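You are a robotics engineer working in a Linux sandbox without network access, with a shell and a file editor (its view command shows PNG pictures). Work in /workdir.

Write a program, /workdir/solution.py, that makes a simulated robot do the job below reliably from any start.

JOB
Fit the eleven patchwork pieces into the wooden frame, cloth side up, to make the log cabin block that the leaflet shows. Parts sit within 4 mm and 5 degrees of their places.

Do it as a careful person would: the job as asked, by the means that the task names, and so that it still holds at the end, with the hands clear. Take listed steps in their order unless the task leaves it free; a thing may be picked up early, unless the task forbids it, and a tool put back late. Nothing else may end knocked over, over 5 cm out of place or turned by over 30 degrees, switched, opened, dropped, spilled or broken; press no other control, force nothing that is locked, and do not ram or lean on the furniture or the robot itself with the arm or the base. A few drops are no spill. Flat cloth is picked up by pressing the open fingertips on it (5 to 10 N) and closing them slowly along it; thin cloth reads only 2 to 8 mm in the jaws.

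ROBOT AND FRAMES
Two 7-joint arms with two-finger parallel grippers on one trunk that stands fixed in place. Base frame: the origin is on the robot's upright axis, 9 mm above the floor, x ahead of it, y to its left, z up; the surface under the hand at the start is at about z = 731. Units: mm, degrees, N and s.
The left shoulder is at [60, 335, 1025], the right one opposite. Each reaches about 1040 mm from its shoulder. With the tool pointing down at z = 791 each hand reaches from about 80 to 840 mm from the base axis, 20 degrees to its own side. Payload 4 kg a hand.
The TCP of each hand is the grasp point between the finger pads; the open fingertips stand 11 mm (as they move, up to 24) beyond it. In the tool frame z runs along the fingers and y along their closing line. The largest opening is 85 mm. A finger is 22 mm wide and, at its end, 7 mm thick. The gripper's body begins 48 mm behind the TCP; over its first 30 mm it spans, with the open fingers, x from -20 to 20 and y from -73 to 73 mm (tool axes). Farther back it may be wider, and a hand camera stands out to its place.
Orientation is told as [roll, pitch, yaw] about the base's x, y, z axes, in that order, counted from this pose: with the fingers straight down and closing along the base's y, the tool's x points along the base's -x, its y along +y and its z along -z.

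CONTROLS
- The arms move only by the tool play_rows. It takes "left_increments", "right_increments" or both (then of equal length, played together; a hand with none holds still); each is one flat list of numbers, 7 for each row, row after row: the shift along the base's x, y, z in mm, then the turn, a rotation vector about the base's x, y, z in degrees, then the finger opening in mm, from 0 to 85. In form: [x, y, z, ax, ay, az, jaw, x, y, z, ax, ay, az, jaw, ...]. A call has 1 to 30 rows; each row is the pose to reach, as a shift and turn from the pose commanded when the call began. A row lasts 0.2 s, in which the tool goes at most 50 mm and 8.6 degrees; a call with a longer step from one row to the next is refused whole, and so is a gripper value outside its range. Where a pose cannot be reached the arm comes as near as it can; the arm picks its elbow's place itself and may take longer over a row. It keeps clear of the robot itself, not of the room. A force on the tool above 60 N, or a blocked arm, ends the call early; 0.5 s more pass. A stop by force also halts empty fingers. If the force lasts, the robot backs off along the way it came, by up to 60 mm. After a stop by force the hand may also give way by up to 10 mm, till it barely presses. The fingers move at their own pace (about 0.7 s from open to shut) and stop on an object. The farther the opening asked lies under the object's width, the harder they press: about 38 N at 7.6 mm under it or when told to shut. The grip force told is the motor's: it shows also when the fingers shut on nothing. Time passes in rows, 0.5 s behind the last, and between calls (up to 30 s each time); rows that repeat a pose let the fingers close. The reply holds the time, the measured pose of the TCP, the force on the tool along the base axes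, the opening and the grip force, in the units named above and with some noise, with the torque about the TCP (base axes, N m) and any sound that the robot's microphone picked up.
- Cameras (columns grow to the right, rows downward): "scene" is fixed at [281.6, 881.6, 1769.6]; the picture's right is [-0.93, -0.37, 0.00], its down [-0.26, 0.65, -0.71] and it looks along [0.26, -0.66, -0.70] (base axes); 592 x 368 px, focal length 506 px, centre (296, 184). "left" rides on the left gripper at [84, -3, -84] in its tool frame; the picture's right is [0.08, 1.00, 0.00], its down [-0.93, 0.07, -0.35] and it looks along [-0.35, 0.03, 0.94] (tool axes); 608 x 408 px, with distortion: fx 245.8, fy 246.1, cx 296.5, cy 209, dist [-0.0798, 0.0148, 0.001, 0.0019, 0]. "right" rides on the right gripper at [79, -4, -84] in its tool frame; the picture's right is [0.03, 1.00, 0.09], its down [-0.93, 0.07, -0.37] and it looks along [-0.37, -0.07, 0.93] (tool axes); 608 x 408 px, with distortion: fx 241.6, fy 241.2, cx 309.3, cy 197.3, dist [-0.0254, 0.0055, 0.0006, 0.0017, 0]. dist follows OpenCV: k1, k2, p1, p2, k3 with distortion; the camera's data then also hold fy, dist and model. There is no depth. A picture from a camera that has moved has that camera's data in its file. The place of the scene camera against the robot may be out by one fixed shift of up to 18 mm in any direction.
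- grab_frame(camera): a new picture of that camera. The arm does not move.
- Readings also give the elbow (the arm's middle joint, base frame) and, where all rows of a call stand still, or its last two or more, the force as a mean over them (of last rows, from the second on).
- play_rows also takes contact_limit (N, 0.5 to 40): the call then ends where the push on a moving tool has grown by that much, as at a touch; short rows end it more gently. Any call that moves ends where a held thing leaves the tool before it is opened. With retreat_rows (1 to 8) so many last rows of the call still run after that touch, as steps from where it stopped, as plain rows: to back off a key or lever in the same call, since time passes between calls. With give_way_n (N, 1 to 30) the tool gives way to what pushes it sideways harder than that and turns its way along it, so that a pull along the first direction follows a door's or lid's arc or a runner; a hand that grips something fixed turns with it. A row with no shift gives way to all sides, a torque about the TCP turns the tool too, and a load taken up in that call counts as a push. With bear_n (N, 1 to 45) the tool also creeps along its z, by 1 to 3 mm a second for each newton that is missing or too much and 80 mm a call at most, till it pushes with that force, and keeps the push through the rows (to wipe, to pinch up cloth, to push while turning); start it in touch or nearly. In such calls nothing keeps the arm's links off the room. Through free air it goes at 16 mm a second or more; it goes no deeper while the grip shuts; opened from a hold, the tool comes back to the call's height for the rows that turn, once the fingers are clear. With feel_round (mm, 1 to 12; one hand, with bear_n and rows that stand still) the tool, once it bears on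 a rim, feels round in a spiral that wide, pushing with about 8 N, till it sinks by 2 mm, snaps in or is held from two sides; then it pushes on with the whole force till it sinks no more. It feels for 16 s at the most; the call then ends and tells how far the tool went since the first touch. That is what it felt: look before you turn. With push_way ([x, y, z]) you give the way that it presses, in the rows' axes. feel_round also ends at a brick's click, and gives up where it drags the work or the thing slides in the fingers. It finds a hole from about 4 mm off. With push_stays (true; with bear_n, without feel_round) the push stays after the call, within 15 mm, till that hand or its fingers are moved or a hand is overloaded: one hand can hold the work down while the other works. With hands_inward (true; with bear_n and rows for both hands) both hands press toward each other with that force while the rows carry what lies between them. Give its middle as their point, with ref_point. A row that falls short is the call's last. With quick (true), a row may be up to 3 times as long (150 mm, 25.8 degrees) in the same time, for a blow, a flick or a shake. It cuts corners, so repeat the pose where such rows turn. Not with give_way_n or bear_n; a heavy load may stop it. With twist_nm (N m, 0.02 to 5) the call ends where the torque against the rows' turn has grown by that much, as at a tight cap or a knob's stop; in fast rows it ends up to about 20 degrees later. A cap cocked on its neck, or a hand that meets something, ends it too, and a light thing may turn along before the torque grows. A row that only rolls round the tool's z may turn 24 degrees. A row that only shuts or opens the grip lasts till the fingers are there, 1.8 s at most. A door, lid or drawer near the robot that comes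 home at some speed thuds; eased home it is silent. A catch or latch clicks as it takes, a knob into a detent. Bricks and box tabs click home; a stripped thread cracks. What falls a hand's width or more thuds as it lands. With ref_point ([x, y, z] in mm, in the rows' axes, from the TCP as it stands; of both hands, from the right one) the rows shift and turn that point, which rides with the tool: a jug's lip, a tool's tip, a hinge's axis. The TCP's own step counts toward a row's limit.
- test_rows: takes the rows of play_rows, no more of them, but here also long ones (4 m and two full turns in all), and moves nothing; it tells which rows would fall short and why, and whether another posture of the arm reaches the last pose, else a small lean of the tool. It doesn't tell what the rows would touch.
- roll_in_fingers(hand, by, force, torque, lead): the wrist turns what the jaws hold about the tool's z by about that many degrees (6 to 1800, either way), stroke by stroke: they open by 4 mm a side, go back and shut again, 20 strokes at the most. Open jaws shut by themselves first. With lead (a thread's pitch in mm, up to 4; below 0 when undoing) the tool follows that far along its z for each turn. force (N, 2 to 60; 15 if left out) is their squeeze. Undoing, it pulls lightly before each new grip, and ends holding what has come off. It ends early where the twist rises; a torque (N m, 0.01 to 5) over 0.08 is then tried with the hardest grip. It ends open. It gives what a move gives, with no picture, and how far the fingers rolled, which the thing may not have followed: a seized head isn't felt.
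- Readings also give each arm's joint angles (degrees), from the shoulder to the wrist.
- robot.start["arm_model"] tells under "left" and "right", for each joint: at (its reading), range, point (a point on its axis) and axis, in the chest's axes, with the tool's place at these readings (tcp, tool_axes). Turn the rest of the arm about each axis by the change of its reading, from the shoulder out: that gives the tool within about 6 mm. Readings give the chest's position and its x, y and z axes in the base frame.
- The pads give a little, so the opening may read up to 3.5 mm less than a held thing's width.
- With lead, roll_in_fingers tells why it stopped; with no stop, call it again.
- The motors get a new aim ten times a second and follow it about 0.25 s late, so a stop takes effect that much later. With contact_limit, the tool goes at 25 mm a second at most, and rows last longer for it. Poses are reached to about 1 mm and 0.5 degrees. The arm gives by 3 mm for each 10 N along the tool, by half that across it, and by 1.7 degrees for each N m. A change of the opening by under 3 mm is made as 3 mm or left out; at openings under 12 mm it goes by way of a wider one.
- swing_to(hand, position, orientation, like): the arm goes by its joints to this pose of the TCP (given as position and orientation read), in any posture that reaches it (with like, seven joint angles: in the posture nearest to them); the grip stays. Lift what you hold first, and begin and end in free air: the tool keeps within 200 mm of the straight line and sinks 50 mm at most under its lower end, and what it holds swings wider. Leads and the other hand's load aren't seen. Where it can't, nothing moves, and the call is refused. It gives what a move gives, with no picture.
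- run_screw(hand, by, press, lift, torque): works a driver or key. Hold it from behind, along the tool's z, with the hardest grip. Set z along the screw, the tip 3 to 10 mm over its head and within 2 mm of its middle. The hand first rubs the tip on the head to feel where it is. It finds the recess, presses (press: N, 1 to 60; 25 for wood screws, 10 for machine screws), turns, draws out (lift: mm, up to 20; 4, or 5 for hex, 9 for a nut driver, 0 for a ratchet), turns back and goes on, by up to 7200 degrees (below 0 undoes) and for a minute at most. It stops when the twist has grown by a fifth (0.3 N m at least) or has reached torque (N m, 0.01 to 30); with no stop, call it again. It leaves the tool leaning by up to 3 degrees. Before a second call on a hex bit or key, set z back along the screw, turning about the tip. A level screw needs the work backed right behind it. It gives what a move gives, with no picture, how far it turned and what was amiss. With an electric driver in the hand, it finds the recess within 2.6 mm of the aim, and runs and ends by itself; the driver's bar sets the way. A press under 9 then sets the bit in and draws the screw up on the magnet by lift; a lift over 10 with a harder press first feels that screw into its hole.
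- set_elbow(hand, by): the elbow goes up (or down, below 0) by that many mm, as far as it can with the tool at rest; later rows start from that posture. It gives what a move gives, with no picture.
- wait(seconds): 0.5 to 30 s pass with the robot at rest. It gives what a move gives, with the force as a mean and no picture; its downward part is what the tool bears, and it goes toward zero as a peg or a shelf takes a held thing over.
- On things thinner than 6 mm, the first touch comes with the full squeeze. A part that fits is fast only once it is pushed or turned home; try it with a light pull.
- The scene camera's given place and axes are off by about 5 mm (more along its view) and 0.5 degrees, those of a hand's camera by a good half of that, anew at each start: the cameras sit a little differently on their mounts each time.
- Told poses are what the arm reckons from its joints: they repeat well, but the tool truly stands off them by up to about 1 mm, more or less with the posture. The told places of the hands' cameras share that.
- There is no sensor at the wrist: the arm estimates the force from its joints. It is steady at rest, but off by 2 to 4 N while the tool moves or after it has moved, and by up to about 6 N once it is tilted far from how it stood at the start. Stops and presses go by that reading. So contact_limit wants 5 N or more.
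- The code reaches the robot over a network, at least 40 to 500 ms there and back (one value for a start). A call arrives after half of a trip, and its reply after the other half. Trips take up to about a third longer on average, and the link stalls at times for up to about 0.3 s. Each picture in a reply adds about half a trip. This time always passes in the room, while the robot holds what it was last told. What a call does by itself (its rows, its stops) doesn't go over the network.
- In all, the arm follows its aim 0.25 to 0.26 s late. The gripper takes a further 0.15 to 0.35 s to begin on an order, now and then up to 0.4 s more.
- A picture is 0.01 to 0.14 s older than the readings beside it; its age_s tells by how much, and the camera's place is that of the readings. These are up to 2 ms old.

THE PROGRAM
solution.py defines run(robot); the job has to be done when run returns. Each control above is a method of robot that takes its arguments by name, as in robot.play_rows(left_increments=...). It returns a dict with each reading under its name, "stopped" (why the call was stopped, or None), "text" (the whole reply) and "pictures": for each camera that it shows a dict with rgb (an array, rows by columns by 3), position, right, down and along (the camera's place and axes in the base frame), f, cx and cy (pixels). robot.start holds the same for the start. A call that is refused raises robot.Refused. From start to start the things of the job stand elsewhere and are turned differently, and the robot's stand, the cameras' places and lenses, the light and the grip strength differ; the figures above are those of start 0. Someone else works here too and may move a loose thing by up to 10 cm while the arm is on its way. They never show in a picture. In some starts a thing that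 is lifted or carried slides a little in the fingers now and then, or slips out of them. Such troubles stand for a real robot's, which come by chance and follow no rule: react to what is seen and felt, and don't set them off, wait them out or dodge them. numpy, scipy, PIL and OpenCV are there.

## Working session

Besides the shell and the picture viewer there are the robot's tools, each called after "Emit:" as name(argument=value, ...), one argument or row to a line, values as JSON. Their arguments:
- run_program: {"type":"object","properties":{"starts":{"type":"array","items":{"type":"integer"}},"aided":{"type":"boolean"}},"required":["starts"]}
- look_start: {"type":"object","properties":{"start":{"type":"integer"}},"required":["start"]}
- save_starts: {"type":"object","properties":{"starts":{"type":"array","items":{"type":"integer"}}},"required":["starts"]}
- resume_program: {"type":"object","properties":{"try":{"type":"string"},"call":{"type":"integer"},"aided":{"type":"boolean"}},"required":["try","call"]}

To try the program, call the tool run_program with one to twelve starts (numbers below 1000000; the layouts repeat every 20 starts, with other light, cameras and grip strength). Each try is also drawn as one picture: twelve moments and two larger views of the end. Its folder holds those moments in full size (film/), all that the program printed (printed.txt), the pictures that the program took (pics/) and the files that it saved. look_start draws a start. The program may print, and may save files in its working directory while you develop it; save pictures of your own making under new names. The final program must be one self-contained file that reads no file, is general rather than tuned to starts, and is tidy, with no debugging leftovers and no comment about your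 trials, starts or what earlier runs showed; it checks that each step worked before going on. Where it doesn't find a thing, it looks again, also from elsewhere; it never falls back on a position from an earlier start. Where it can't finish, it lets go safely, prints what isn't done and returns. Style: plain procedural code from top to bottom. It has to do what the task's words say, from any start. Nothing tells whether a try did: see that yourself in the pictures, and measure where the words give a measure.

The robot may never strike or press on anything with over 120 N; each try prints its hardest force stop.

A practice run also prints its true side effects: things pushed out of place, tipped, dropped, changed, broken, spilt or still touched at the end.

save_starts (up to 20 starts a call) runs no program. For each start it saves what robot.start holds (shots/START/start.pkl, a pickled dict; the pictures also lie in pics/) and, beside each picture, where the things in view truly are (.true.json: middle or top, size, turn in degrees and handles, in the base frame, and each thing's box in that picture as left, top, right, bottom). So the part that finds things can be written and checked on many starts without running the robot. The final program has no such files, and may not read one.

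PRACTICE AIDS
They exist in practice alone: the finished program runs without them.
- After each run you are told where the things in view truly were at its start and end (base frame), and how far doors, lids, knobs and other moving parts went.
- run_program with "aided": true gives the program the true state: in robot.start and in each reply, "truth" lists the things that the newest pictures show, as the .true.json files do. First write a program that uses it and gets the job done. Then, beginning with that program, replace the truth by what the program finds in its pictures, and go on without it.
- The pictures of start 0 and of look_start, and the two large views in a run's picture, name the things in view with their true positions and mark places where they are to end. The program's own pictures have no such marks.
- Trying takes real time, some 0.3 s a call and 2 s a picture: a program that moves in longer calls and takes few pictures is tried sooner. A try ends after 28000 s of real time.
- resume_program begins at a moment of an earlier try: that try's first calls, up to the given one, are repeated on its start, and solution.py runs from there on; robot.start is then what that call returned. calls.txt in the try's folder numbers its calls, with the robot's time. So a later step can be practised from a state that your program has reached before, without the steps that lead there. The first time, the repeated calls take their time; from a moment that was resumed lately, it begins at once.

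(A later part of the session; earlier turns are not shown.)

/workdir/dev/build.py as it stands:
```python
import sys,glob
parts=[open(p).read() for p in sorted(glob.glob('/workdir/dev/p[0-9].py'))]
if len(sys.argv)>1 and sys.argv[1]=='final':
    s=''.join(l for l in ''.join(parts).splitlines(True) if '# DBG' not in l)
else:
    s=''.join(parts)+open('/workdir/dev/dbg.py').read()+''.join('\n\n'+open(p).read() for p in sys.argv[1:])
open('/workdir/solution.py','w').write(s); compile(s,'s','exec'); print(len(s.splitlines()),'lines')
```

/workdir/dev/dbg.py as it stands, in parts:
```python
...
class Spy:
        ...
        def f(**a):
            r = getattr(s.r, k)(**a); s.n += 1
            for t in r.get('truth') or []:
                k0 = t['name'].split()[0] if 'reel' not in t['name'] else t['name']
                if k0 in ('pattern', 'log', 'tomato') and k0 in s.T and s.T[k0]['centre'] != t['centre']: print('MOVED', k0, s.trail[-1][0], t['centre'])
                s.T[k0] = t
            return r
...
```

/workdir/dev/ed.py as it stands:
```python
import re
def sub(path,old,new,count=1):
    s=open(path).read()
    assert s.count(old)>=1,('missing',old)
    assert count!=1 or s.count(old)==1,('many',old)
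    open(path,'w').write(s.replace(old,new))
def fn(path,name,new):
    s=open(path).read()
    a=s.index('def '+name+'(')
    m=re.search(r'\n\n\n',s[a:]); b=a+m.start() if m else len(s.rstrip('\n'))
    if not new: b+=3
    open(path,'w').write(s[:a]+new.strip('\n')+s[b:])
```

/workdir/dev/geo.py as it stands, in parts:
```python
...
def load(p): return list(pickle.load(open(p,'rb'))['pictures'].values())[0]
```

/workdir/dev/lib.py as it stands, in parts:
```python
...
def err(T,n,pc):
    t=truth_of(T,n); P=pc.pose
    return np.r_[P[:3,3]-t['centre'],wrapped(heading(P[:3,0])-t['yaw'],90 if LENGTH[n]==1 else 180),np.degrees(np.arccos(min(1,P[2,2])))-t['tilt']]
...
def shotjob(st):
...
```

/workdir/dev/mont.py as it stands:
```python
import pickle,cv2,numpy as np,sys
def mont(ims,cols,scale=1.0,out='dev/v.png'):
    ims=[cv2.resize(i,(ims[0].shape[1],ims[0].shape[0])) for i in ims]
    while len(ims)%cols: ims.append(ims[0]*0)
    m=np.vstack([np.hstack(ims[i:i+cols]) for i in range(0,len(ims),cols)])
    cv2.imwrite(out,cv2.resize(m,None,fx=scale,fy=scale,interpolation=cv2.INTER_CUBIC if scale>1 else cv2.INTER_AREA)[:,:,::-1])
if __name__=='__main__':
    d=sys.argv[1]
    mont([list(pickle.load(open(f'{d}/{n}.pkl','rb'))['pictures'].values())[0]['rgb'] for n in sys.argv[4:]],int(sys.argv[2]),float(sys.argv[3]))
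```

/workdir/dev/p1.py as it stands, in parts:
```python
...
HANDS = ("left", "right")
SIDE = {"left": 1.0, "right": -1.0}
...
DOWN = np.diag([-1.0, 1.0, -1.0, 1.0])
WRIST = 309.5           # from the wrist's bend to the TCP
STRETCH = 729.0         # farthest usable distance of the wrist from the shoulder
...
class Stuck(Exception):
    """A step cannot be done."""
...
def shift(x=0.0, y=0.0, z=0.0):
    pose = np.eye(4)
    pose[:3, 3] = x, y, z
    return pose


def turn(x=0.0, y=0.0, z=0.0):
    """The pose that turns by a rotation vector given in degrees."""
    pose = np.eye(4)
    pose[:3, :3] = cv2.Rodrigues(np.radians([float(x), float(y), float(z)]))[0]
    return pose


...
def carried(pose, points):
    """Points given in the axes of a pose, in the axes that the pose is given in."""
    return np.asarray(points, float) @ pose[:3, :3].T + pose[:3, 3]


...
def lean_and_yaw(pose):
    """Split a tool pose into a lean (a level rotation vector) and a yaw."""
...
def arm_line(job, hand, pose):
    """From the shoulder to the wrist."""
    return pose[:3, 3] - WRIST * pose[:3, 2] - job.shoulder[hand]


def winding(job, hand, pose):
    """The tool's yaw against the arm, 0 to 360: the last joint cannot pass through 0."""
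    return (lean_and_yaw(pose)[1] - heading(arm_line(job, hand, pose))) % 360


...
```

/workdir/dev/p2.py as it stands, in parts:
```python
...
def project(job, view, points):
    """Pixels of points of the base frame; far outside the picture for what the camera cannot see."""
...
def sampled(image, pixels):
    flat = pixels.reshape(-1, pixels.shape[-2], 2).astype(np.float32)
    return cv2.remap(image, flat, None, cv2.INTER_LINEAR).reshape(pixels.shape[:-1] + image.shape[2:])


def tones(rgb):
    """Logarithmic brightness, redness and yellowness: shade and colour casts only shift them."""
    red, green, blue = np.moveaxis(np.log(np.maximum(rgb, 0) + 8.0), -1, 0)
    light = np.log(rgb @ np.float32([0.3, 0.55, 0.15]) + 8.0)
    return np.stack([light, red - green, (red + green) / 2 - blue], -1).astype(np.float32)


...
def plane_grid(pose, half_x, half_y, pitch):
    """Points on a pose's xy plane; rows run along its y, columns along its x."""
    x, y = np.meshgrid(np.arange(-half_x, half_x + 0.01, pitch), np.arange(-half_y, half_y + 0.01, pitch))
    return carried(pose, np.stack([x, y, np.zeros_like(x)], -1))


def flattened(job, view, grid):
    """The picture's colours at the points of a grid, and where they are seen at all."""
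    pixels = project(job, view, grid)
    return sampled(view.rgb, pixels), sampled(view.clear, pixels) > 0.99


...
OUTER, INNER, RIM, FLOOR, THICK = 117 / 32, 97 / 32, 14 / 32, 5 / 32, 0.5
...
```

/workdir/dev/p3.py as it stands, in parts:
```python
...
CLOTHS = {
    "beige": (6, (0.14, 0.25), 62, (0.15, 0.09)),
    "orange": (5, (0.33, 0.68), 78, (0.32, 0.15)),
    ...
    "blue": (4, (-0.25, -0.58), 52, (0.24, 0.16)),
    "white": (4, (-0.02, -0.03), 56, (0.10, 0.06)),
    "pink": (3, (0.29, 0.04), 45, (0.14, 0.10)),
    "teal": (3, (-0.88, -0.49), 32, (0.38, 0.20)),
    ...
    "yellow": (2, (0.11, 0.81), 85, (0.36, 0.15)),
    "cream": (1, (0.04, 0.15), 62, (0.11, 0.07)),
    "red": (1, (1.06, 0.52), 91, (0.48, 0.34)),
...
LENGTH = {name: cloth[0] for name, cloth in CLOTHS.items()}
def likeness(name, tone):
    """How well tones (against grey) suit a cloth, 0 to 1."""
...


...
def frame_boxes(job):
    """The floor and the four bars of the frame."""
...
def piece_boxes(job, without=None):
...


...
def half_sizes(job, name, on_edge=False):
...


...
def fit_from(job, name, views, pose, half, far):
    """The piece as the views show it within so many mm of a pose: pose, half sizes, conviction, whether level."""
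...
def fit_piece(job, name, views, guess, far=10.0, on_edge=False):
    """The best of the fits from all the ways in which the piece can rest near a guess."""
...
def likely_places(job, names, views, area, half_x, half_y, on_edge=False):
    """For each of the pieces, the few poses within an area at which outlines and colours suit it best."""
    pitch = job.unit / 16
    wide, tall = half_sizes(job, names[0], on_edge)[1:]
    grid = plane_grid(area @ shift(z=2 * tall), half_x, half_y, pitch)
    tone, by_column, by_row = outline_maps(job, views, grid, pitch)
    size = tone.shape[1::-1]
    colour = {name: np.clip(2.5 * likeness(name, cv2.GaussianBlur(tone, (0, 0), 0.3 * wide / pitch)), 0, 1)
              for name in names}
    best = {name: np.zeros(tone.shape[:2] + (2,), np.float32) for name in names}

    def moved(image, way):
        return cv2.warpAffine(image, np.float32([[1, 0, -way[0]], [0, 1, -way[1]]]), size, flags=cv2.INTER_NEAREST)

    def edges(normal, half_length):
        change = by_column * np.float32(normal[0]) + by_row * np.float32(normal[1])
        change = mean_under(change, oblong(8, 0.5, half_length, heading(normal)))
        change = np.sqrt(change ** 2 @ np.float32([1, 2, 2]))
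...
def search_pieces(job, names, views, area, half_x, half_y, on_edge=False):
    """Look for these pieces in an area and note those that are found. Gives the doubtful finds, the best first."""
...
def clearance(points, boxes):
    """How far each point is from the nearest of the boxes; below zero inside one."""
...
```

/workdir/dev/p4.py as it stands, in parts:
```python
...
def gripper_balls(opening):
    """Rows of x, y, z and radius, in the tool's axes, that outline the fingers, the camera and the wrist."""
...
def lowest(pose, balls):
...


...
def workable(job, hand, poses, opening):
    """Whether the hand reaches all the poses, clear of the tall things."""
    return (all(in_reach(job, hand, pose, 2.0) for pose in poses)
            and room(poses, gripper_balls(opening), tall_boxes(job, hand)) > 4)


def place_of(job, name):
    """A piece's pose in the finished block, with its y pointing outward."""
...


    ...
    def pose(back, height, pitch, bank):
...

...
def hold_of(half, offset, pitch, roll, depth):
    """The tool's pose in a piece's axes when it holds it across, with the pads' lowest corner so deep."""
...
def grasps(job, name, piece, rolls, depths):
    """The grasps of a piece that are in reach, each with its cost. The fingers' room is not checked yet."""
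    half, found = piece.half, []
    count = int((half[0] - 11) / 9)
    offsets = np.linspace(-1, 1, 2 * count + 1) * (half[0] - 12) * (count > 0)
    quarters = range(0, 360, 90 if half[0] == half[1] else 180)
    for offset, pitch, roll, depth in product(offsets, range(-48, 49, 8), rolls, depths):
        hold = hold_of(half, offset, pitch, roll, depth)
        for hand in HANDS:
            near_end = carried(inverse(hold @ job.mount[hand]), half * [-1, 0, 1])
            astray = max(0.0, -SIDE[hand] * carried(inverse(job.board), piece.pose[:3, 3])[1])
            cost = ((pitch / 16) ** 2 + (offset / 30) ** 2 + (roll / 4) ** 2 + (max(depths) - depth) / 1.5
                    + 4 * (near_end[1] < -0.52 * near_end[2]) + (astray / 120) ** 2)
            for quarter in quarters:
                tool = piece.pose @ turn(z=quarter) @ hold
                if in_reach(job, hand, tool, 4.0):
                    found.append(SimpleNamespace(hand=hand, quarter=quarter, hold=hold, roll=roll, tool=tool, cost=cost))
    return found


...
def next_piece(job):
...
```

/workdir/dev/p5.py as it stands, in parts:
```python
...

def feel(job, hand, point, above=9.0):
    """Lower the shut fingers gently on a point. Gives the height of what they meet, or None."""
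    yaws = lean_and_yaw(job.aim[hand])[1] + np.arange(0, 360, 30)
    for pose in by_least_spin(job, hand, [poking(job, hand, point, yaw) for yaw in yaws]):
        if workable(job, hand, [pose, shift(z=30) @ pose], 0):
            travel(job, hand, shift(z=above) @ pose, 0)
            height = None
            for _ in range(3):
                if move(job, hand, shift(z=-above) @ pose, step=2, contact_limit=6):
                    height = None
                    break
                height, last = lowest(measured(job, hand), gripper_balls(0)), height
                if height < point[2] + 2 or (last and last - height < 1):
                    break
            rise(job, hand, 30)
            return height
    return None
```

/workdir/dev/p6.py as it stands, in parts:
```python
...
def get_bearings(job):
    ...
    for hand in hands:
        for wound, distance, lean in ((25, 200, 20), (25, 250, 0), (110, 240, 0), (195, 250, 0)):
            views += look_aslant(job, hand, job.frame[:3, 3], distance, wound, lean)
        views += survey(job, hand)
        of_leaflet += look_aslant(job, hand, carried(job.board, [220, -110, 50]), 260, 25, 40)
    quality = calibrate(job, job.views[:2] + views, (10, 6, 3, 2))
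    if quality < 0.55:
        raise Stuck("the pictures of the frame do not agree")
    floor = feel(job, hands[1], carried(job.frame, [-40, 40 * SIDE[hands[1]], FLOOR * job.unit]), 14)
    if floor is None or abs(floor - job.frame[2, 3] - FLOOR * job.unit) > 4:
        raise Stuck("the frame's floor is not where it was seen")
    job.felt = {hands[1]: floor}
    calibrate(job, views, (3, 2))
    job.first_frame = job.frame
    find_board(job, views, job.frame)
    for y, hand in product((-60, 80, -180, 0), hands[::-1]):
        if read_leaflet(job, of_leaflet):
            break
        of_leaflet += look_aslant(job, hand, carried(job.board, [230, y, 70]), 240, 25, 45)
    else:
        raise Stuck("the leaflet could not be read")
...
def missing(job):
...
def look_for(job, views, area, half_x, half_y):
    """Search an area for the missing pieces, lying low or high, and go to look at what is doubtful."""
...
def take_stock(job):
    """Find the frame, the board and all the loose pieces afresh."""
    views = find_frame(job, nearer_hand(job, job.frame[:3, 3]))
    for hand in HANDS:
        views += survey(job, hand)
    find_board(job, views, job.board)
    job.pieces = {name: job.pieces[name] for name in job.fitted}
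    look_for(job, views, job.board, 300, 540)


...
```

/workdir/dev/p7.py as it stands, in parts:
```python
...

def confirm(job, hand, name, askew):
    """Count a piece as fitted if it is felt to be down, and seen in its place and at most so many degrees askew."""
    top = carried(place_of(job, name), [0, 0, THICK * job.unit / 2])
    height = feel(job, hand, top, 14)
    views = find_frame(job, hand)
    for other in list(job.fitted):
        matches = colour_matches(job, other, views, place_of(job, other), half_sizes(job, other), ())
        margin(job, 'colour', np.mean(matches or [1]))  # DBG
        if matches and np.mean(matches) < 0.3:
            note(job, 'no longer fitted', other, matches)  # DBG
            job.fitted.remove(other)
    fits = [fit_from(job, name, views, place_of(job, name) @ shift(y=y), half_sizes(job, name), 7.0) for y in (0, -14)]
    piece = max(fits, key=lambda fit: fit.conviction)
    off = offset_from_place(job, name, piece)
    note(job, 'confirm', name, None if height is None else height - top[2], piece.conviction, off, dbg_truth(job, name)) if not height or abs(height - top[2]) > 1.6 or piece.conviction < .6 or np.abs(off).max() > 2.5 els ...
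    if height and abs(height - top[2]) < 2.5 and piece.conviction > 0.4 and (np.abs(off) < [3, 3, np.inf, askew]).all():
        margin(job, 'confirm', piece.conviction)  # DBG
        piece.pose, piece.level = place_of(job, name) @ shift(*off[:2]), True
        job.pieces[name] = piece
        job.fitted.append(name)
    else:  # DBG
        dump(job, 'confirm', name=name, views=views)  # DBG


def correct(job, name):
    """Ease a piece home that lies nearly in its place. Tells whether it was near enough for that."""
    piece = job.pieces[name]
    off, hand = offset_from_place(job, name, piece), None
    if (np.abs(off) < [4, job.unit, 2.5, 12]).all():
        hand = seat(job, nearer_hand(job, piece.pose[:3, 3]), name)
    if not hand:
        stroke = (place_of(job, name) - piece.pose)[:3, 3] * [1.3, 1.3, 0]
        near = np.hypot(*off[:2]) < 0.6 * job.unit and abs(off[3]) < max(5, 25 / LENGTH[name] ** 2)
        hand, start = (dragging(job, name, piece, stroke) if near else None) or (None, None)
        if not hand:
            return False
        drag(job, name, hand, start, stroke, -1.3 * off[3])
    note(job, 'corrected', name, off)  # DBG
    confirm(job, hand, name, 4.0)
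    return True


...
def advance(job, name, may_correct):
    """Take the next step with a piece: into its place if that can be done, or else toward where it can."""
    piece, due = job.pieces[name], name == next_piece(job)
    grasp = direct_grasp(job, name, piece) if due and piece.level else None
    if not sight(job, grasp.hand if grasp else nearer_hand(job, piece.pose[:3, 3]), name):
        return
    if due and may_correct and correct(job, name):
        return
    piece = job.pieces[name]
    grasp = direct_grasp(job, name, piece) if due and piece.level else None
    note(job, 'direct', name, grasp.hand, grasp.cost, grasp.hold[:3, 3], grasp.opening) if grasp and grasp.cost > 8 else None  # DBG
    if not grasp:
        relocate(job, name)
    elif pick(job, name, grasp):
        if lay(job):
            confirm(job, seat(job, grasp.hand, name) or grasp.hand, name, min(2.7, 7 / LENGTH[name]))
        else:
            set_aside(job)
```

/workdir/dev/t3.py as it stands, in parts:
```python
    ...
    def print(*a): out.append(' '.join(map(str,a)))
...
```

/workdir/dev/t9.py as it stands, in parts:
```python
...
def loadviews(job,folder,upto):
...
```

```bash
cd /workdir && export OMP_NUM_THREADS=1; cat > dev/t15.py <<'E'
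from t9 import *
d=pickle.load(open(glob.glob(f'runs/024_start159/d*end.pkl')[0],'rb')); job=d['job']; print(job.felt,d['T']['wooden'],job.first_frame[2,3])
for e in [e for e in d['trail'] if e[7]][:2]: print(e[0],len(e[2]),e[6],e[7][:20],lowest(e[8],gripper_balls(0)),lowest(e[2][0],gripper_balls(0)))
ims=[]
for r,P in (('024_start159',shift(552,95,765)@turn(z=-27)),('024_start101',shift(505,-24,758)@turn(z=-167)),('024_start55',shift(477,-86,756)@turn(z=-83))):
    d=pickle.load(open(glob.glob(f'runs/{r}/d*end.pkl')[0],'rb')); job=d['job']; job.pieces={}; job.frame=job.first_frame
    V=loadviews(job,'runs/'+r,110); half=half_sizes(job,'cream'); k=0
    for v in sorted(V,key=lambda v:np.linalg.norm(v.told[:3,3]-P[:3,3])):
        c=project(job,v,P[:3,3])
        if sampled(v.clear,c[None])[0]>.5 and k<5:
            k+=1; f=fit_from(job,'cream',[v],P,half,10); rgb,seen=flattened(job,v,plane_grid(f.pose@shift(z=half[2]),12,12,2))
            print(v.tag,round(f.conviction,2),*job.why,tones(rgb.mean((0,1)))-job.grey[v.hand],(f.pose-P)[:2,3])
            c=c.astype(int); im=np.pad(v.rgb,((70,70),(70,70),(0,0))).astype(np.uint8); ims.append(im[c[1]+10:c[1]+130,c[0]+10:c[0]+130])
mont(ims,5,2)
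E
python3 dev/t15.py
```

```text
{'left': np.float64(762.8686581299797)} {'name': 'wooden block frame', 'centre': [711.0, 87.0, 764.0], 'size': [248.0, 248.0, 15.0], 'yaw': -82.0, 'tilt': 0, 'foot_top_z': [756.0, 772.0]} 757.5973708662831
122.9 15 [0.5, 0.3, -0.8] stopped in row 12 (l 762.8686581299797 776.2606316584447
205.9 15 [0.2, -3.0, 0.1] stopped in row 12 (r 778.4565519199817 791.9814140404092
086_right 0.26 [0.44 0.   0.95 0.16] [1.] [5.17 0.09 0.25] [-3.53 -0.82]
088_right 0.56 [0.99 0.49 0.98 0.31] [1.] [5.18 0.09 0.24] [-1.2  -1.38]
069_left 0.91 [0.99 0.99 0.99 0.97] [0.92] [5.28 0.12 0.28] [-0.49 -0.26]
067_left 0.59 [0.98 0.99 0.98 0.98] [0.61] [5.28 0.13 0.31] [ 0.09 -0.78]
071_left 0.59 [0.91 0.99 0.99 0.99] [0.62] [5.3  0.13 0.31] [ 0.76 -0.81]
071_left 0.0 [0.56 0.35 1.   0.35] [] [5.18 0.02 0.12] [-0.08  0.75]
041_left 0.72 [0.53 0.99 0.97 0.8 ] [1.] [5.22 0.02 0.12] [-0.51  0.28]
093_right 0.86 [0.75 0.99 0.96 0.96] [1.] [5.09 0.03 0.13] [-0.91 -0.  ]
018_right 0.81 [0.66 0.99 0.98 0.94] [1.] [5.1  0.02 0.13] [-1.06 -0.35]
087_left 0.83 [0.7  0.98 0.98 0.94] [1.] [5.24 0.02 0.12] [-0.59 -0.18]
069_right 0.85 [0.99 0.7  1.   0.99] [1.] [ 5.57 -0.01  0.04] [-0.5   0.06]
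071_right 0.9 [0.99 0.81 0.99 0.99] [1.] [ 5.57 -0.01  0.04] [-0.33 -0.01]
040_left 0.59 [0.35 0.5  0.99 0.99] [1.] [5.06 0.05 0.15] [ 0.88 -0.34]
015_right 0.3 [0.   0.8  0.99 0.  ] [1.] [ 5.57 -0.01  0.04] [-10.74   0.44]
042_left 0.0 [1.   0.35 1.   0.35] [] [5.   0.05 0.15] [0.31 0.61]
```

View /workdir/dev/v.png

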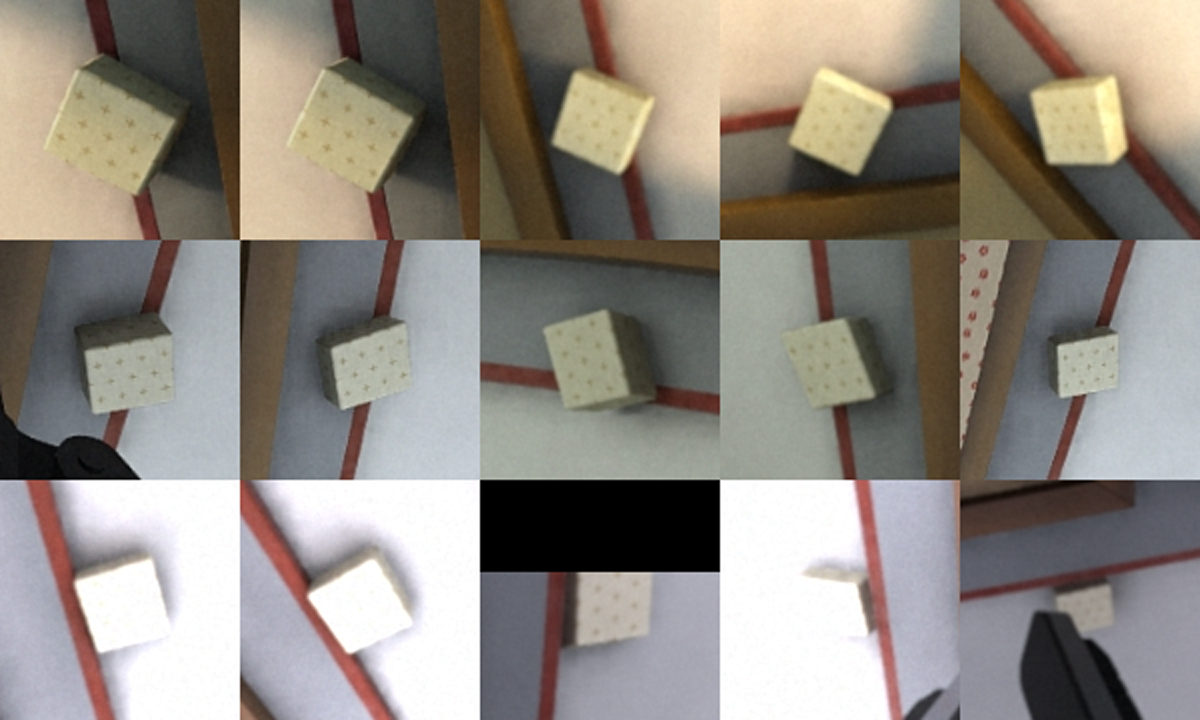

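```bash
cd /workdir && export OMP_NUM_THREADS=1; cat > dev/t19.py <<'E'
from lib import *
np.set_printoptions(precision=1)
for f in sorted(glob.glob('runs/01[89]*/d*end.pkl')+glob.glob('runs/024*/d*end.pkl')):
    d=pickle.load(open(f,'rb')); job=d['job']
    if not job.felt: continue
    top=job.frame[2,3]+(FLOOR+THICK)*job.unit; H={h:[] for h in HANDS}
    for e in d['trail']:
        if e[7] and e[3]==0 and len(e[2])>12:
            z=lowest(e[8],gripper_balls(0))-top
            if abs(z)<5: H[e[1]].append(z)
    print(f[9:17],list(job.felt)[0][0],*[np.array(H[h]) for h in HANDS])
d=pickle.load(open(glob.glob('runs/024_start118/d*end.pkl')[0],'rb'))
for e in d['trail']:
    if 533<e[0]<556: print(round(e[0]),len(e[2]),np.array(e[4]).round(),lean_and_yaw(e[8])[0],e[8][:3,3].round())
E
python3 dev/t19.py
```

```text
start73/ l [-0.4  0.1 -0.   0.2 -0. ] [-0.1 -0.2 -0.2 -0.1 -0.4 -0.1]
start74/ r [-1.  -0.2 -0.4] [0.2 0.1 0.2 0.1 0.1 0.  0.3 0.2]
start75/ l [0.2 0.3 0.3 0.3 0.2] [0.2 0.2 0.1 0.1 0.2 0.6]
start76/ l [-0.   0.   0.2  0.1  0.1] [ 0.3 -0.  -0.2 -0.  -0.1 -0.  -0.2]
start77/ r [-0.1  0.3  0.2 -0.   0.2] [-0.1 -0.3  0.1 -0.1 -0.2 -0.2]
start79/ l [-0.1 -0.2  0.1  0.2  0.2 -0.   0.1] [ 0.1 -0.2 -0.5 -0.3]
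start102 r [-0.7 -0.3 -0.3 -0.1] [ 0.2 -0.4  0.2 -0.1  0.1  0.1]
start103 l [0.1 0.3 0.1 0.1 0.1] [0.5 0.6 0.7 0.7 0.7 0.7 0.6]
start107 l [ 0.1 -0.2 -0.2 -0.1 -0.2 -0. ] [-0.2 -1.  -0.6 -0.4 -0.3]
start108 r [0.1 0.2 0.1 0.1 0.1] [ 0.1 -0.1  0.3  0.2  0.3  0.2]
start112 l [0.  0.4 0.4 0.5 0.3] [0.9 0.7 0.6 0.9 0.9 0.9]
start116 l [0.3 0.5 0.6 0.6 0.3 0.8] [-0.7 -0.7 -1.2 -1.1 -1.1 -1.1]
start101 l [ 0.   0.  -0.2 -0.   0.1] [-0.8 -1.  -1.  -0.8 -0.8 -0.7]
start118 r [-0.2  0.5  0.3  0.4  0.5  0.1] [0.4 0.5 0.2 0.2 0.3]
start159 l [-0.3 -0.4 -0.1 -0.2 -0.2 -0.3 -0.3  0.2] [-1.4 -1.7 -2.4 -1.8]
start195 l [ 0.3  0.   0.1  0.2  0.3 -0.1] [-0.6 -0.2 -0.1 -0.6 -0.5]
start55/ l [-0.1  0.1  0.1  0.   0.1  0.1] [ 0.   0.2  0.2 -0.1  0.2]
533 18 [ 26.  68.  10.  27. -10.  72. -12.] [ -5.4 -11.9] [766.  15. 855.]
544 21 [ 10.  77.   2.  25. -42.  65. -94.] [-38.5 -11.4] [825.  22. 818.]
545 2 [  9.  80.   1.  23. -42.  64. -93.] [-38.4 -11.3] [827.  23. 794.]
546 5 [  9.  81.   1.  23. -42.  63. -93.] [-38.5 -11.4] [829.  23. 778.]
548 2 [  9.  81.   1.  23. -42.  63. -93.] [-38.4 -11.3] [829.  23. 778.]
549 3 [  9.  78.   2.  22. -41.  66. -95.] [-38.3 -11.3] [828.  23. 815.]
```

```bash
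cd /workdir && export OMP_NUM_THREADS=1; python3 - <<'E'
import pickle,numpy as np
s=pickle.load(open('/workdir/shots/0/start.pkl','rb')); p=np.array(s['arm_model']['left']['point']); print(np.linalg.norm(p[3]-p[1]),np.linalg.norm(p[5]-p[3]))
E
cat > dev/e.py <<'E'
from ed import *
sub('dev/p1.py','''WRIST = 309.5 ''','''UPPER_ARM, FOREARM = 421.0, 314.0
WRIST = 309.5 ''')
fn('dev/p1.py','in_reach','''
def wrist_bend(line, pose):
    """How far the tool is bent down from the forearm, with the elbow above the arm's line."""
    length, level = np.linalg.norm(line), np.hypot(*line[:2])
    slope = np.arctan2(line[2], level) - np.arccos((length ** 2 + FOREARM ** 2 - UPPER_ARM ** 2) / (2 * length * FOREARM))
    return np.degrees(slope - np.arctan2(pose[2, 2], pose[:2, 2] @ line[:2] / level))


def in_reach(job, hand, pose, spare=0.0):
    line = arm_line(job, hand, pose)
    return (330 < np.linalg.norm(line) < STRETCH - spare and 20 < wrist_bend(line, pose) < 112
            and 14 < winding(job, hand, pose) < 346)
''')
sub('dev/p3.py','62, (0.15, 0.09))','62, (0.17, 0.09))')
sub('dev/p3.py','56, (0.10, 0.06))','56, (0.14, 0.06))')
sub('dev/p3.py','45, (0.14, 0.10))','50, (0.16, 0.10))')
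sub('dev/p3.py','62, (0.11, 0.07))','60, (0.14, 0.07))')
sub('dev/p3.py','''    colour = {name: np.clip(2.5 * likeness(name, cv2.GaussianBlur(tone, (0, 0), 0.3 * wide / pitch)), 0, 1)
              for name in names}
''','''    free = clearance(grid - [0, 0, tall], frame_boxes(job) + piece_boxes(job)) > 2
    colour = {name: free * np.sqrt(likeness(name, cv2.GaussianBlur(tone, (0, 0), 0.3 * wide / pitch))) for name in names}
''')
sub('dev/p4.py','''        hold = hold_of(half, offset, pitch, roll, depth)
        for hand''','''        if depth - 2 * half[1] * abs(np.sin(np.radians(roll))) < 5:
            continue
        hold = hold_of(half, offset, pitch, roll, depth)
        for hand''')
sub('dev/p6.py','''    floor = feel(job, hands[1], carried(job.frame, [-40, 40 * SIDE[hands[1]], FLOOR * job.unit]), 14)
    if floor is None or abs(floor - job.frame[2, 3] - FLOOR * job.unit) > 4:
        raise Stuck("the frame's floor is not where it was seen")
    job.felt = {hands[1]: floor}
''','''    for hand in hands[::-1]:
        floor = feel(job, hand, carried(job.frame, [-20, 20 * SIDE[hand], FLOOR * job.unit]))
        if floor is None or abs(floor - job.frame[2, 3] - FLOOR * job.unit) > 5:
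            raise Stuck("the frame's floor is not where it was seen")
        job.felt[hand] = floor
''')
sub('dev/p5.py','def feel(job, hand, point, above=9.0):','def feel(job, hand, point):')
sub('dev/p5.py','shift(z=above) @ pose, 0)','shift(z=14) @ pose, 0)')
sub('dev/p5.py','shift(z=-above) @ pose','shift(z=-14) @ pose')
sub('dev/p7.py','''    top = carried(place_of(job, name), [0, 0, THICK * job.unit / 2])
    height = feel(job, hand, top, 14)
''','''    top = np.append(place_of(job, name)[:2, 3], job.felt[hand] + THICK * job.unit)
    height = feel(job, hand, top)
''')
sub('dev/p7.py','''def confirm(job, hand, name, askew):
    """Count a piece as fitted if it is felt to be down, and seen in its place and at most so many degrees askew."""''','''def confirm(job, hand, name, across, askew):
    """Count a piece as fitted if it is felt to be down, and seen within so many mm and degrees of its place."""''')
sub('dev/p7.py','''    if height and abs(height - top[2]) < 2.5 and piece.conviction > 0.4 and (np.abs(off) < [3, 3, np.inf, askew]).all():
''','''    down = height is not None and -3.5 < height - top[2] < 2.2
    if down and piece.conviction > 0.4 and abs(off[0]) < 3 and -across < off[1] < 3 and abs(off[3]) < askew:
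''')
sub('dev/p7.py','confirm(job, hand, name, 4.0)','confirm(job, hand, name, 3.0, 4.0)')
sub('dev/p7.py','name, min(2.7, 7 / LENGTH[name]))','name, 1.8, min(2.7, 7 / LENGTH[name]))')
sub('dev/p6.py','''    job.pieces = {name: job.pieces[name] for name in job.fitted}
    look_for(job, views, job.board, 300, 540)
''','''    for name in set(job.pieces) - set(job.fitted):
        if fit_piece(job, name, views, job.pieces[name].pose, 4.0).conviction < 0.5:
            del job.pieces[name]
    look_for(job, views, job.board, 300, 540)
''')
sub('dev/p6.py','"""Find the frame, the board and all the loose pieces afresh."""','"""Find the frame and the board afresh, and the loose pieces that are not where they were noted."""')
E
PYTHONPATH=dev python3 dev/e.py; cat > dev/t20.py <<'E'
from t9 import *
import re
for folder in sum([sorted(glob.glob(f'runs/{a}*')) for a in sys.argv[1:]],[]):
    d=pickle.load(open(glob.glob(folder+'/d*end.pkl')[0],'rb')); job=d['job']
    if not job.places: continue
    st=int(folder.split('start')[1]); T={}
    for s in (st%20,st%20+40,st%20+140): T.update(shotjob(s)[1])
    tf=[e[0] for e in d['trail'] if e[7]][0]
    n=max(int(l.split()[0]) for l in open(folder+'/calls.txt') if l[0].isdigit() and float(l.split()[1])<tf)
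    V=loadviews(job,folder,n); job.frame=job.first_frame; job.pieces={}; job.fitted=[]; t0=time.time(); D=[]
    for h in (0,-9,10,21):
        if missing(job): D+=search_pieces(job, missing(job), V, job.board@shift(z=h), 300, 540)
    bad=[(n,err(T,n,p).round()) for n,p in job.pieces.items() if np.abs(err(T,n,p)[:3]).max()>3]
    print(folder[5:],len(V),f'{time.time()-t0:.0f}s','min',min((round(float(p.conviction),2),n) for n,p in job.pieces.items()),'missing',missing(job),bad,[(n,round(float(p.conviction),2),int(np.abs(err(T,n,p)[:2]).max())) for n,p in sorted(D,key=lambda e:-e[1].conviction)[:4]],flush=True)
E
python3 dev/t20.py 016 017 018 019 024
```

```text
420.78243784644815 314.3848914944864
016_start18 13 5s min (0.82, 'yellow') missing [] [] []
016_start2 13 8s min (0.89, 'yellow') missing [] [] [('beige', 0.29, 18)]
016_start7 12 8s min (0.74, 'orange') missing [] [('orange', array([-10., -19.,   3.,   0., -26.]))] [('orange', 0.71, 18), ('orange', 0.7, 18)]
017_start60 13 15s min (0.79, 'pink') missing ['blue'] [] [('blue', 0.72, 0), ('blue', 0.69, 0), ('blue', 0.69, 0), ('blue', 0.68, 0)]
017_start61 13 5s min (0.82, 'white') missing [] [] []
017_start64 13 8s min (0.79, 'orange') missing [] [] [('orange', 0.58, 1), ('orange', 0.44, 12)]
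017_start65 13 15s min (0.81, 'teal') missing ['beige'] [] [('beige', 0.67, 0), ('beige', 0.67, 0), ('beige', 0.52, 28), ('beige', 0.5, 28)]
017_start66 13 5s min (0.85, 'white') missing [] [] []
017_start69 13 5s min (0.77, 'teal') missing [] [] []
017_start70 13 9s min (0.75, 'purple') missing [] [('yellow', array([-3., -2.,  0.,  1.,  3.]))] [('purple', 0.52, 0)]
017_start71 13 16s min (0.73, 'pink') missing ['purple'] [] [('cream', 0.71, 0), ('purple', 0.65, 1), ('purple', 0.65, 1), ('purple', 0.64, 0)]
018_start73 13 6s min (0.75, 'red') missing [] [] []
018_start74 13 10s min (0.78, 'beige') missing [] [('beige', array([-1.,  3., -1., -1.,  0.]))] [('beige', 0.64, 8)]
018_start75 13 6s min (0.75, 'white') missing [] [] []
018_start76 13 15s min (0.88, 'red') missing ['teal'] [] [('teal', 0.63, 0), ('teal', 0.63, 0), ('teal', 0.63, 0), ('teal', 0.63, 0)]
018_start77 13 5s min (0.82, 'cream') missing [] [] []
018_start79 12 14s min (0.77, 'orange') missing ['red'] [] [('red', 0.5, 25), ('red', 0.44, 354), ('red', 0.39, 354), ('red', 0.38, 357)]
019_start102 12 16s min (0.86, 'yellow') missing ['beige'] [] [('beige', 0.63, 1), ('beige', 0.63, 2), ('beige', 0.6, 7), ('beige', 0.51, 50)]
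019_start103 13 17s min (0.73, 'white') missing ['teal'] [] [('white', 0.72, 0), ('white', 0.72, 0), ('teal', 0.63, 0), ('teal', 0.63, 0)]
019_start107 13 16s min (0.83, 'pink') missing ['orange'] [] [('orange', 0.72, 19), ('orange', 0.71, 19), ('orange', 0.66, 19), ('orange', 0.59, 19)]
019_start108 13 5s min (0.76, 'cream') missing [] [] []
019_start112 13 5s min (0.83, 'white') missing [] [] []
019_start116 13 15s min (0.79, 'white') missing ['teal'] [] [('teal', 0.64, 1), ('teal', 0.64, 1), ('teal', 0.63, 0), ('teal', 0.63, 0)]
024_start101 12 5s min (0.77, 'cream') missing [] [] []
024_start118 11 15s min (0.75, 'yellow') missing ['beige'] [] [('beige', 0.66, 0), ('beige', 0.66, 0), ('beige', 0.66, 0), ('beige', 0.64, 0)]
024_start159 13 15s min (0.88, 'green') missing ['orange', 'cream'] [] [('cream', 0.68, 1), ('cream', 0.67, 1), ('cream', 0.67, 1), ('orange', 0.65, 1)]
024_start195 13 10s min (0.77, 'blue') missing [] [] [('purple', 0.63, 0), ('purple', 0.63, 0)]
024_start55 13 20s min (0.75, 'pink') missing ['purple', 'cream'] [('white', array([  91., -326.,    5.,   65.,   51.]))] [('purple', 0.64, 0), ('purple', 0.64, 0), ('purple', 0.64, 0), ('purple', 0.64, 0)]
```

```bash
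cd /workdir && cat > dev/e.py <<'E'
from ed import *
sub('dev/p6.py','''        if fit_piece(job, name, views, job.pieces[name].pose, 4.0).conviction < 0.5:''','''        if name == next_piece(job) or fit_piece(job, name, views, job.pieces[name].pose, 4.0).conviction < 0.5:''')
sub('dev/p6.py','"""Find the frame and the board afresh, and the loose pieces that are not where they were noted."""','"""Find the frame, the board and the next piece afresh, and all others that are not where they were noted."""')
E
PYTHONPATH=dev python3 dev/e.py; python3 dev/build.py
```

```text
1973 lines
```

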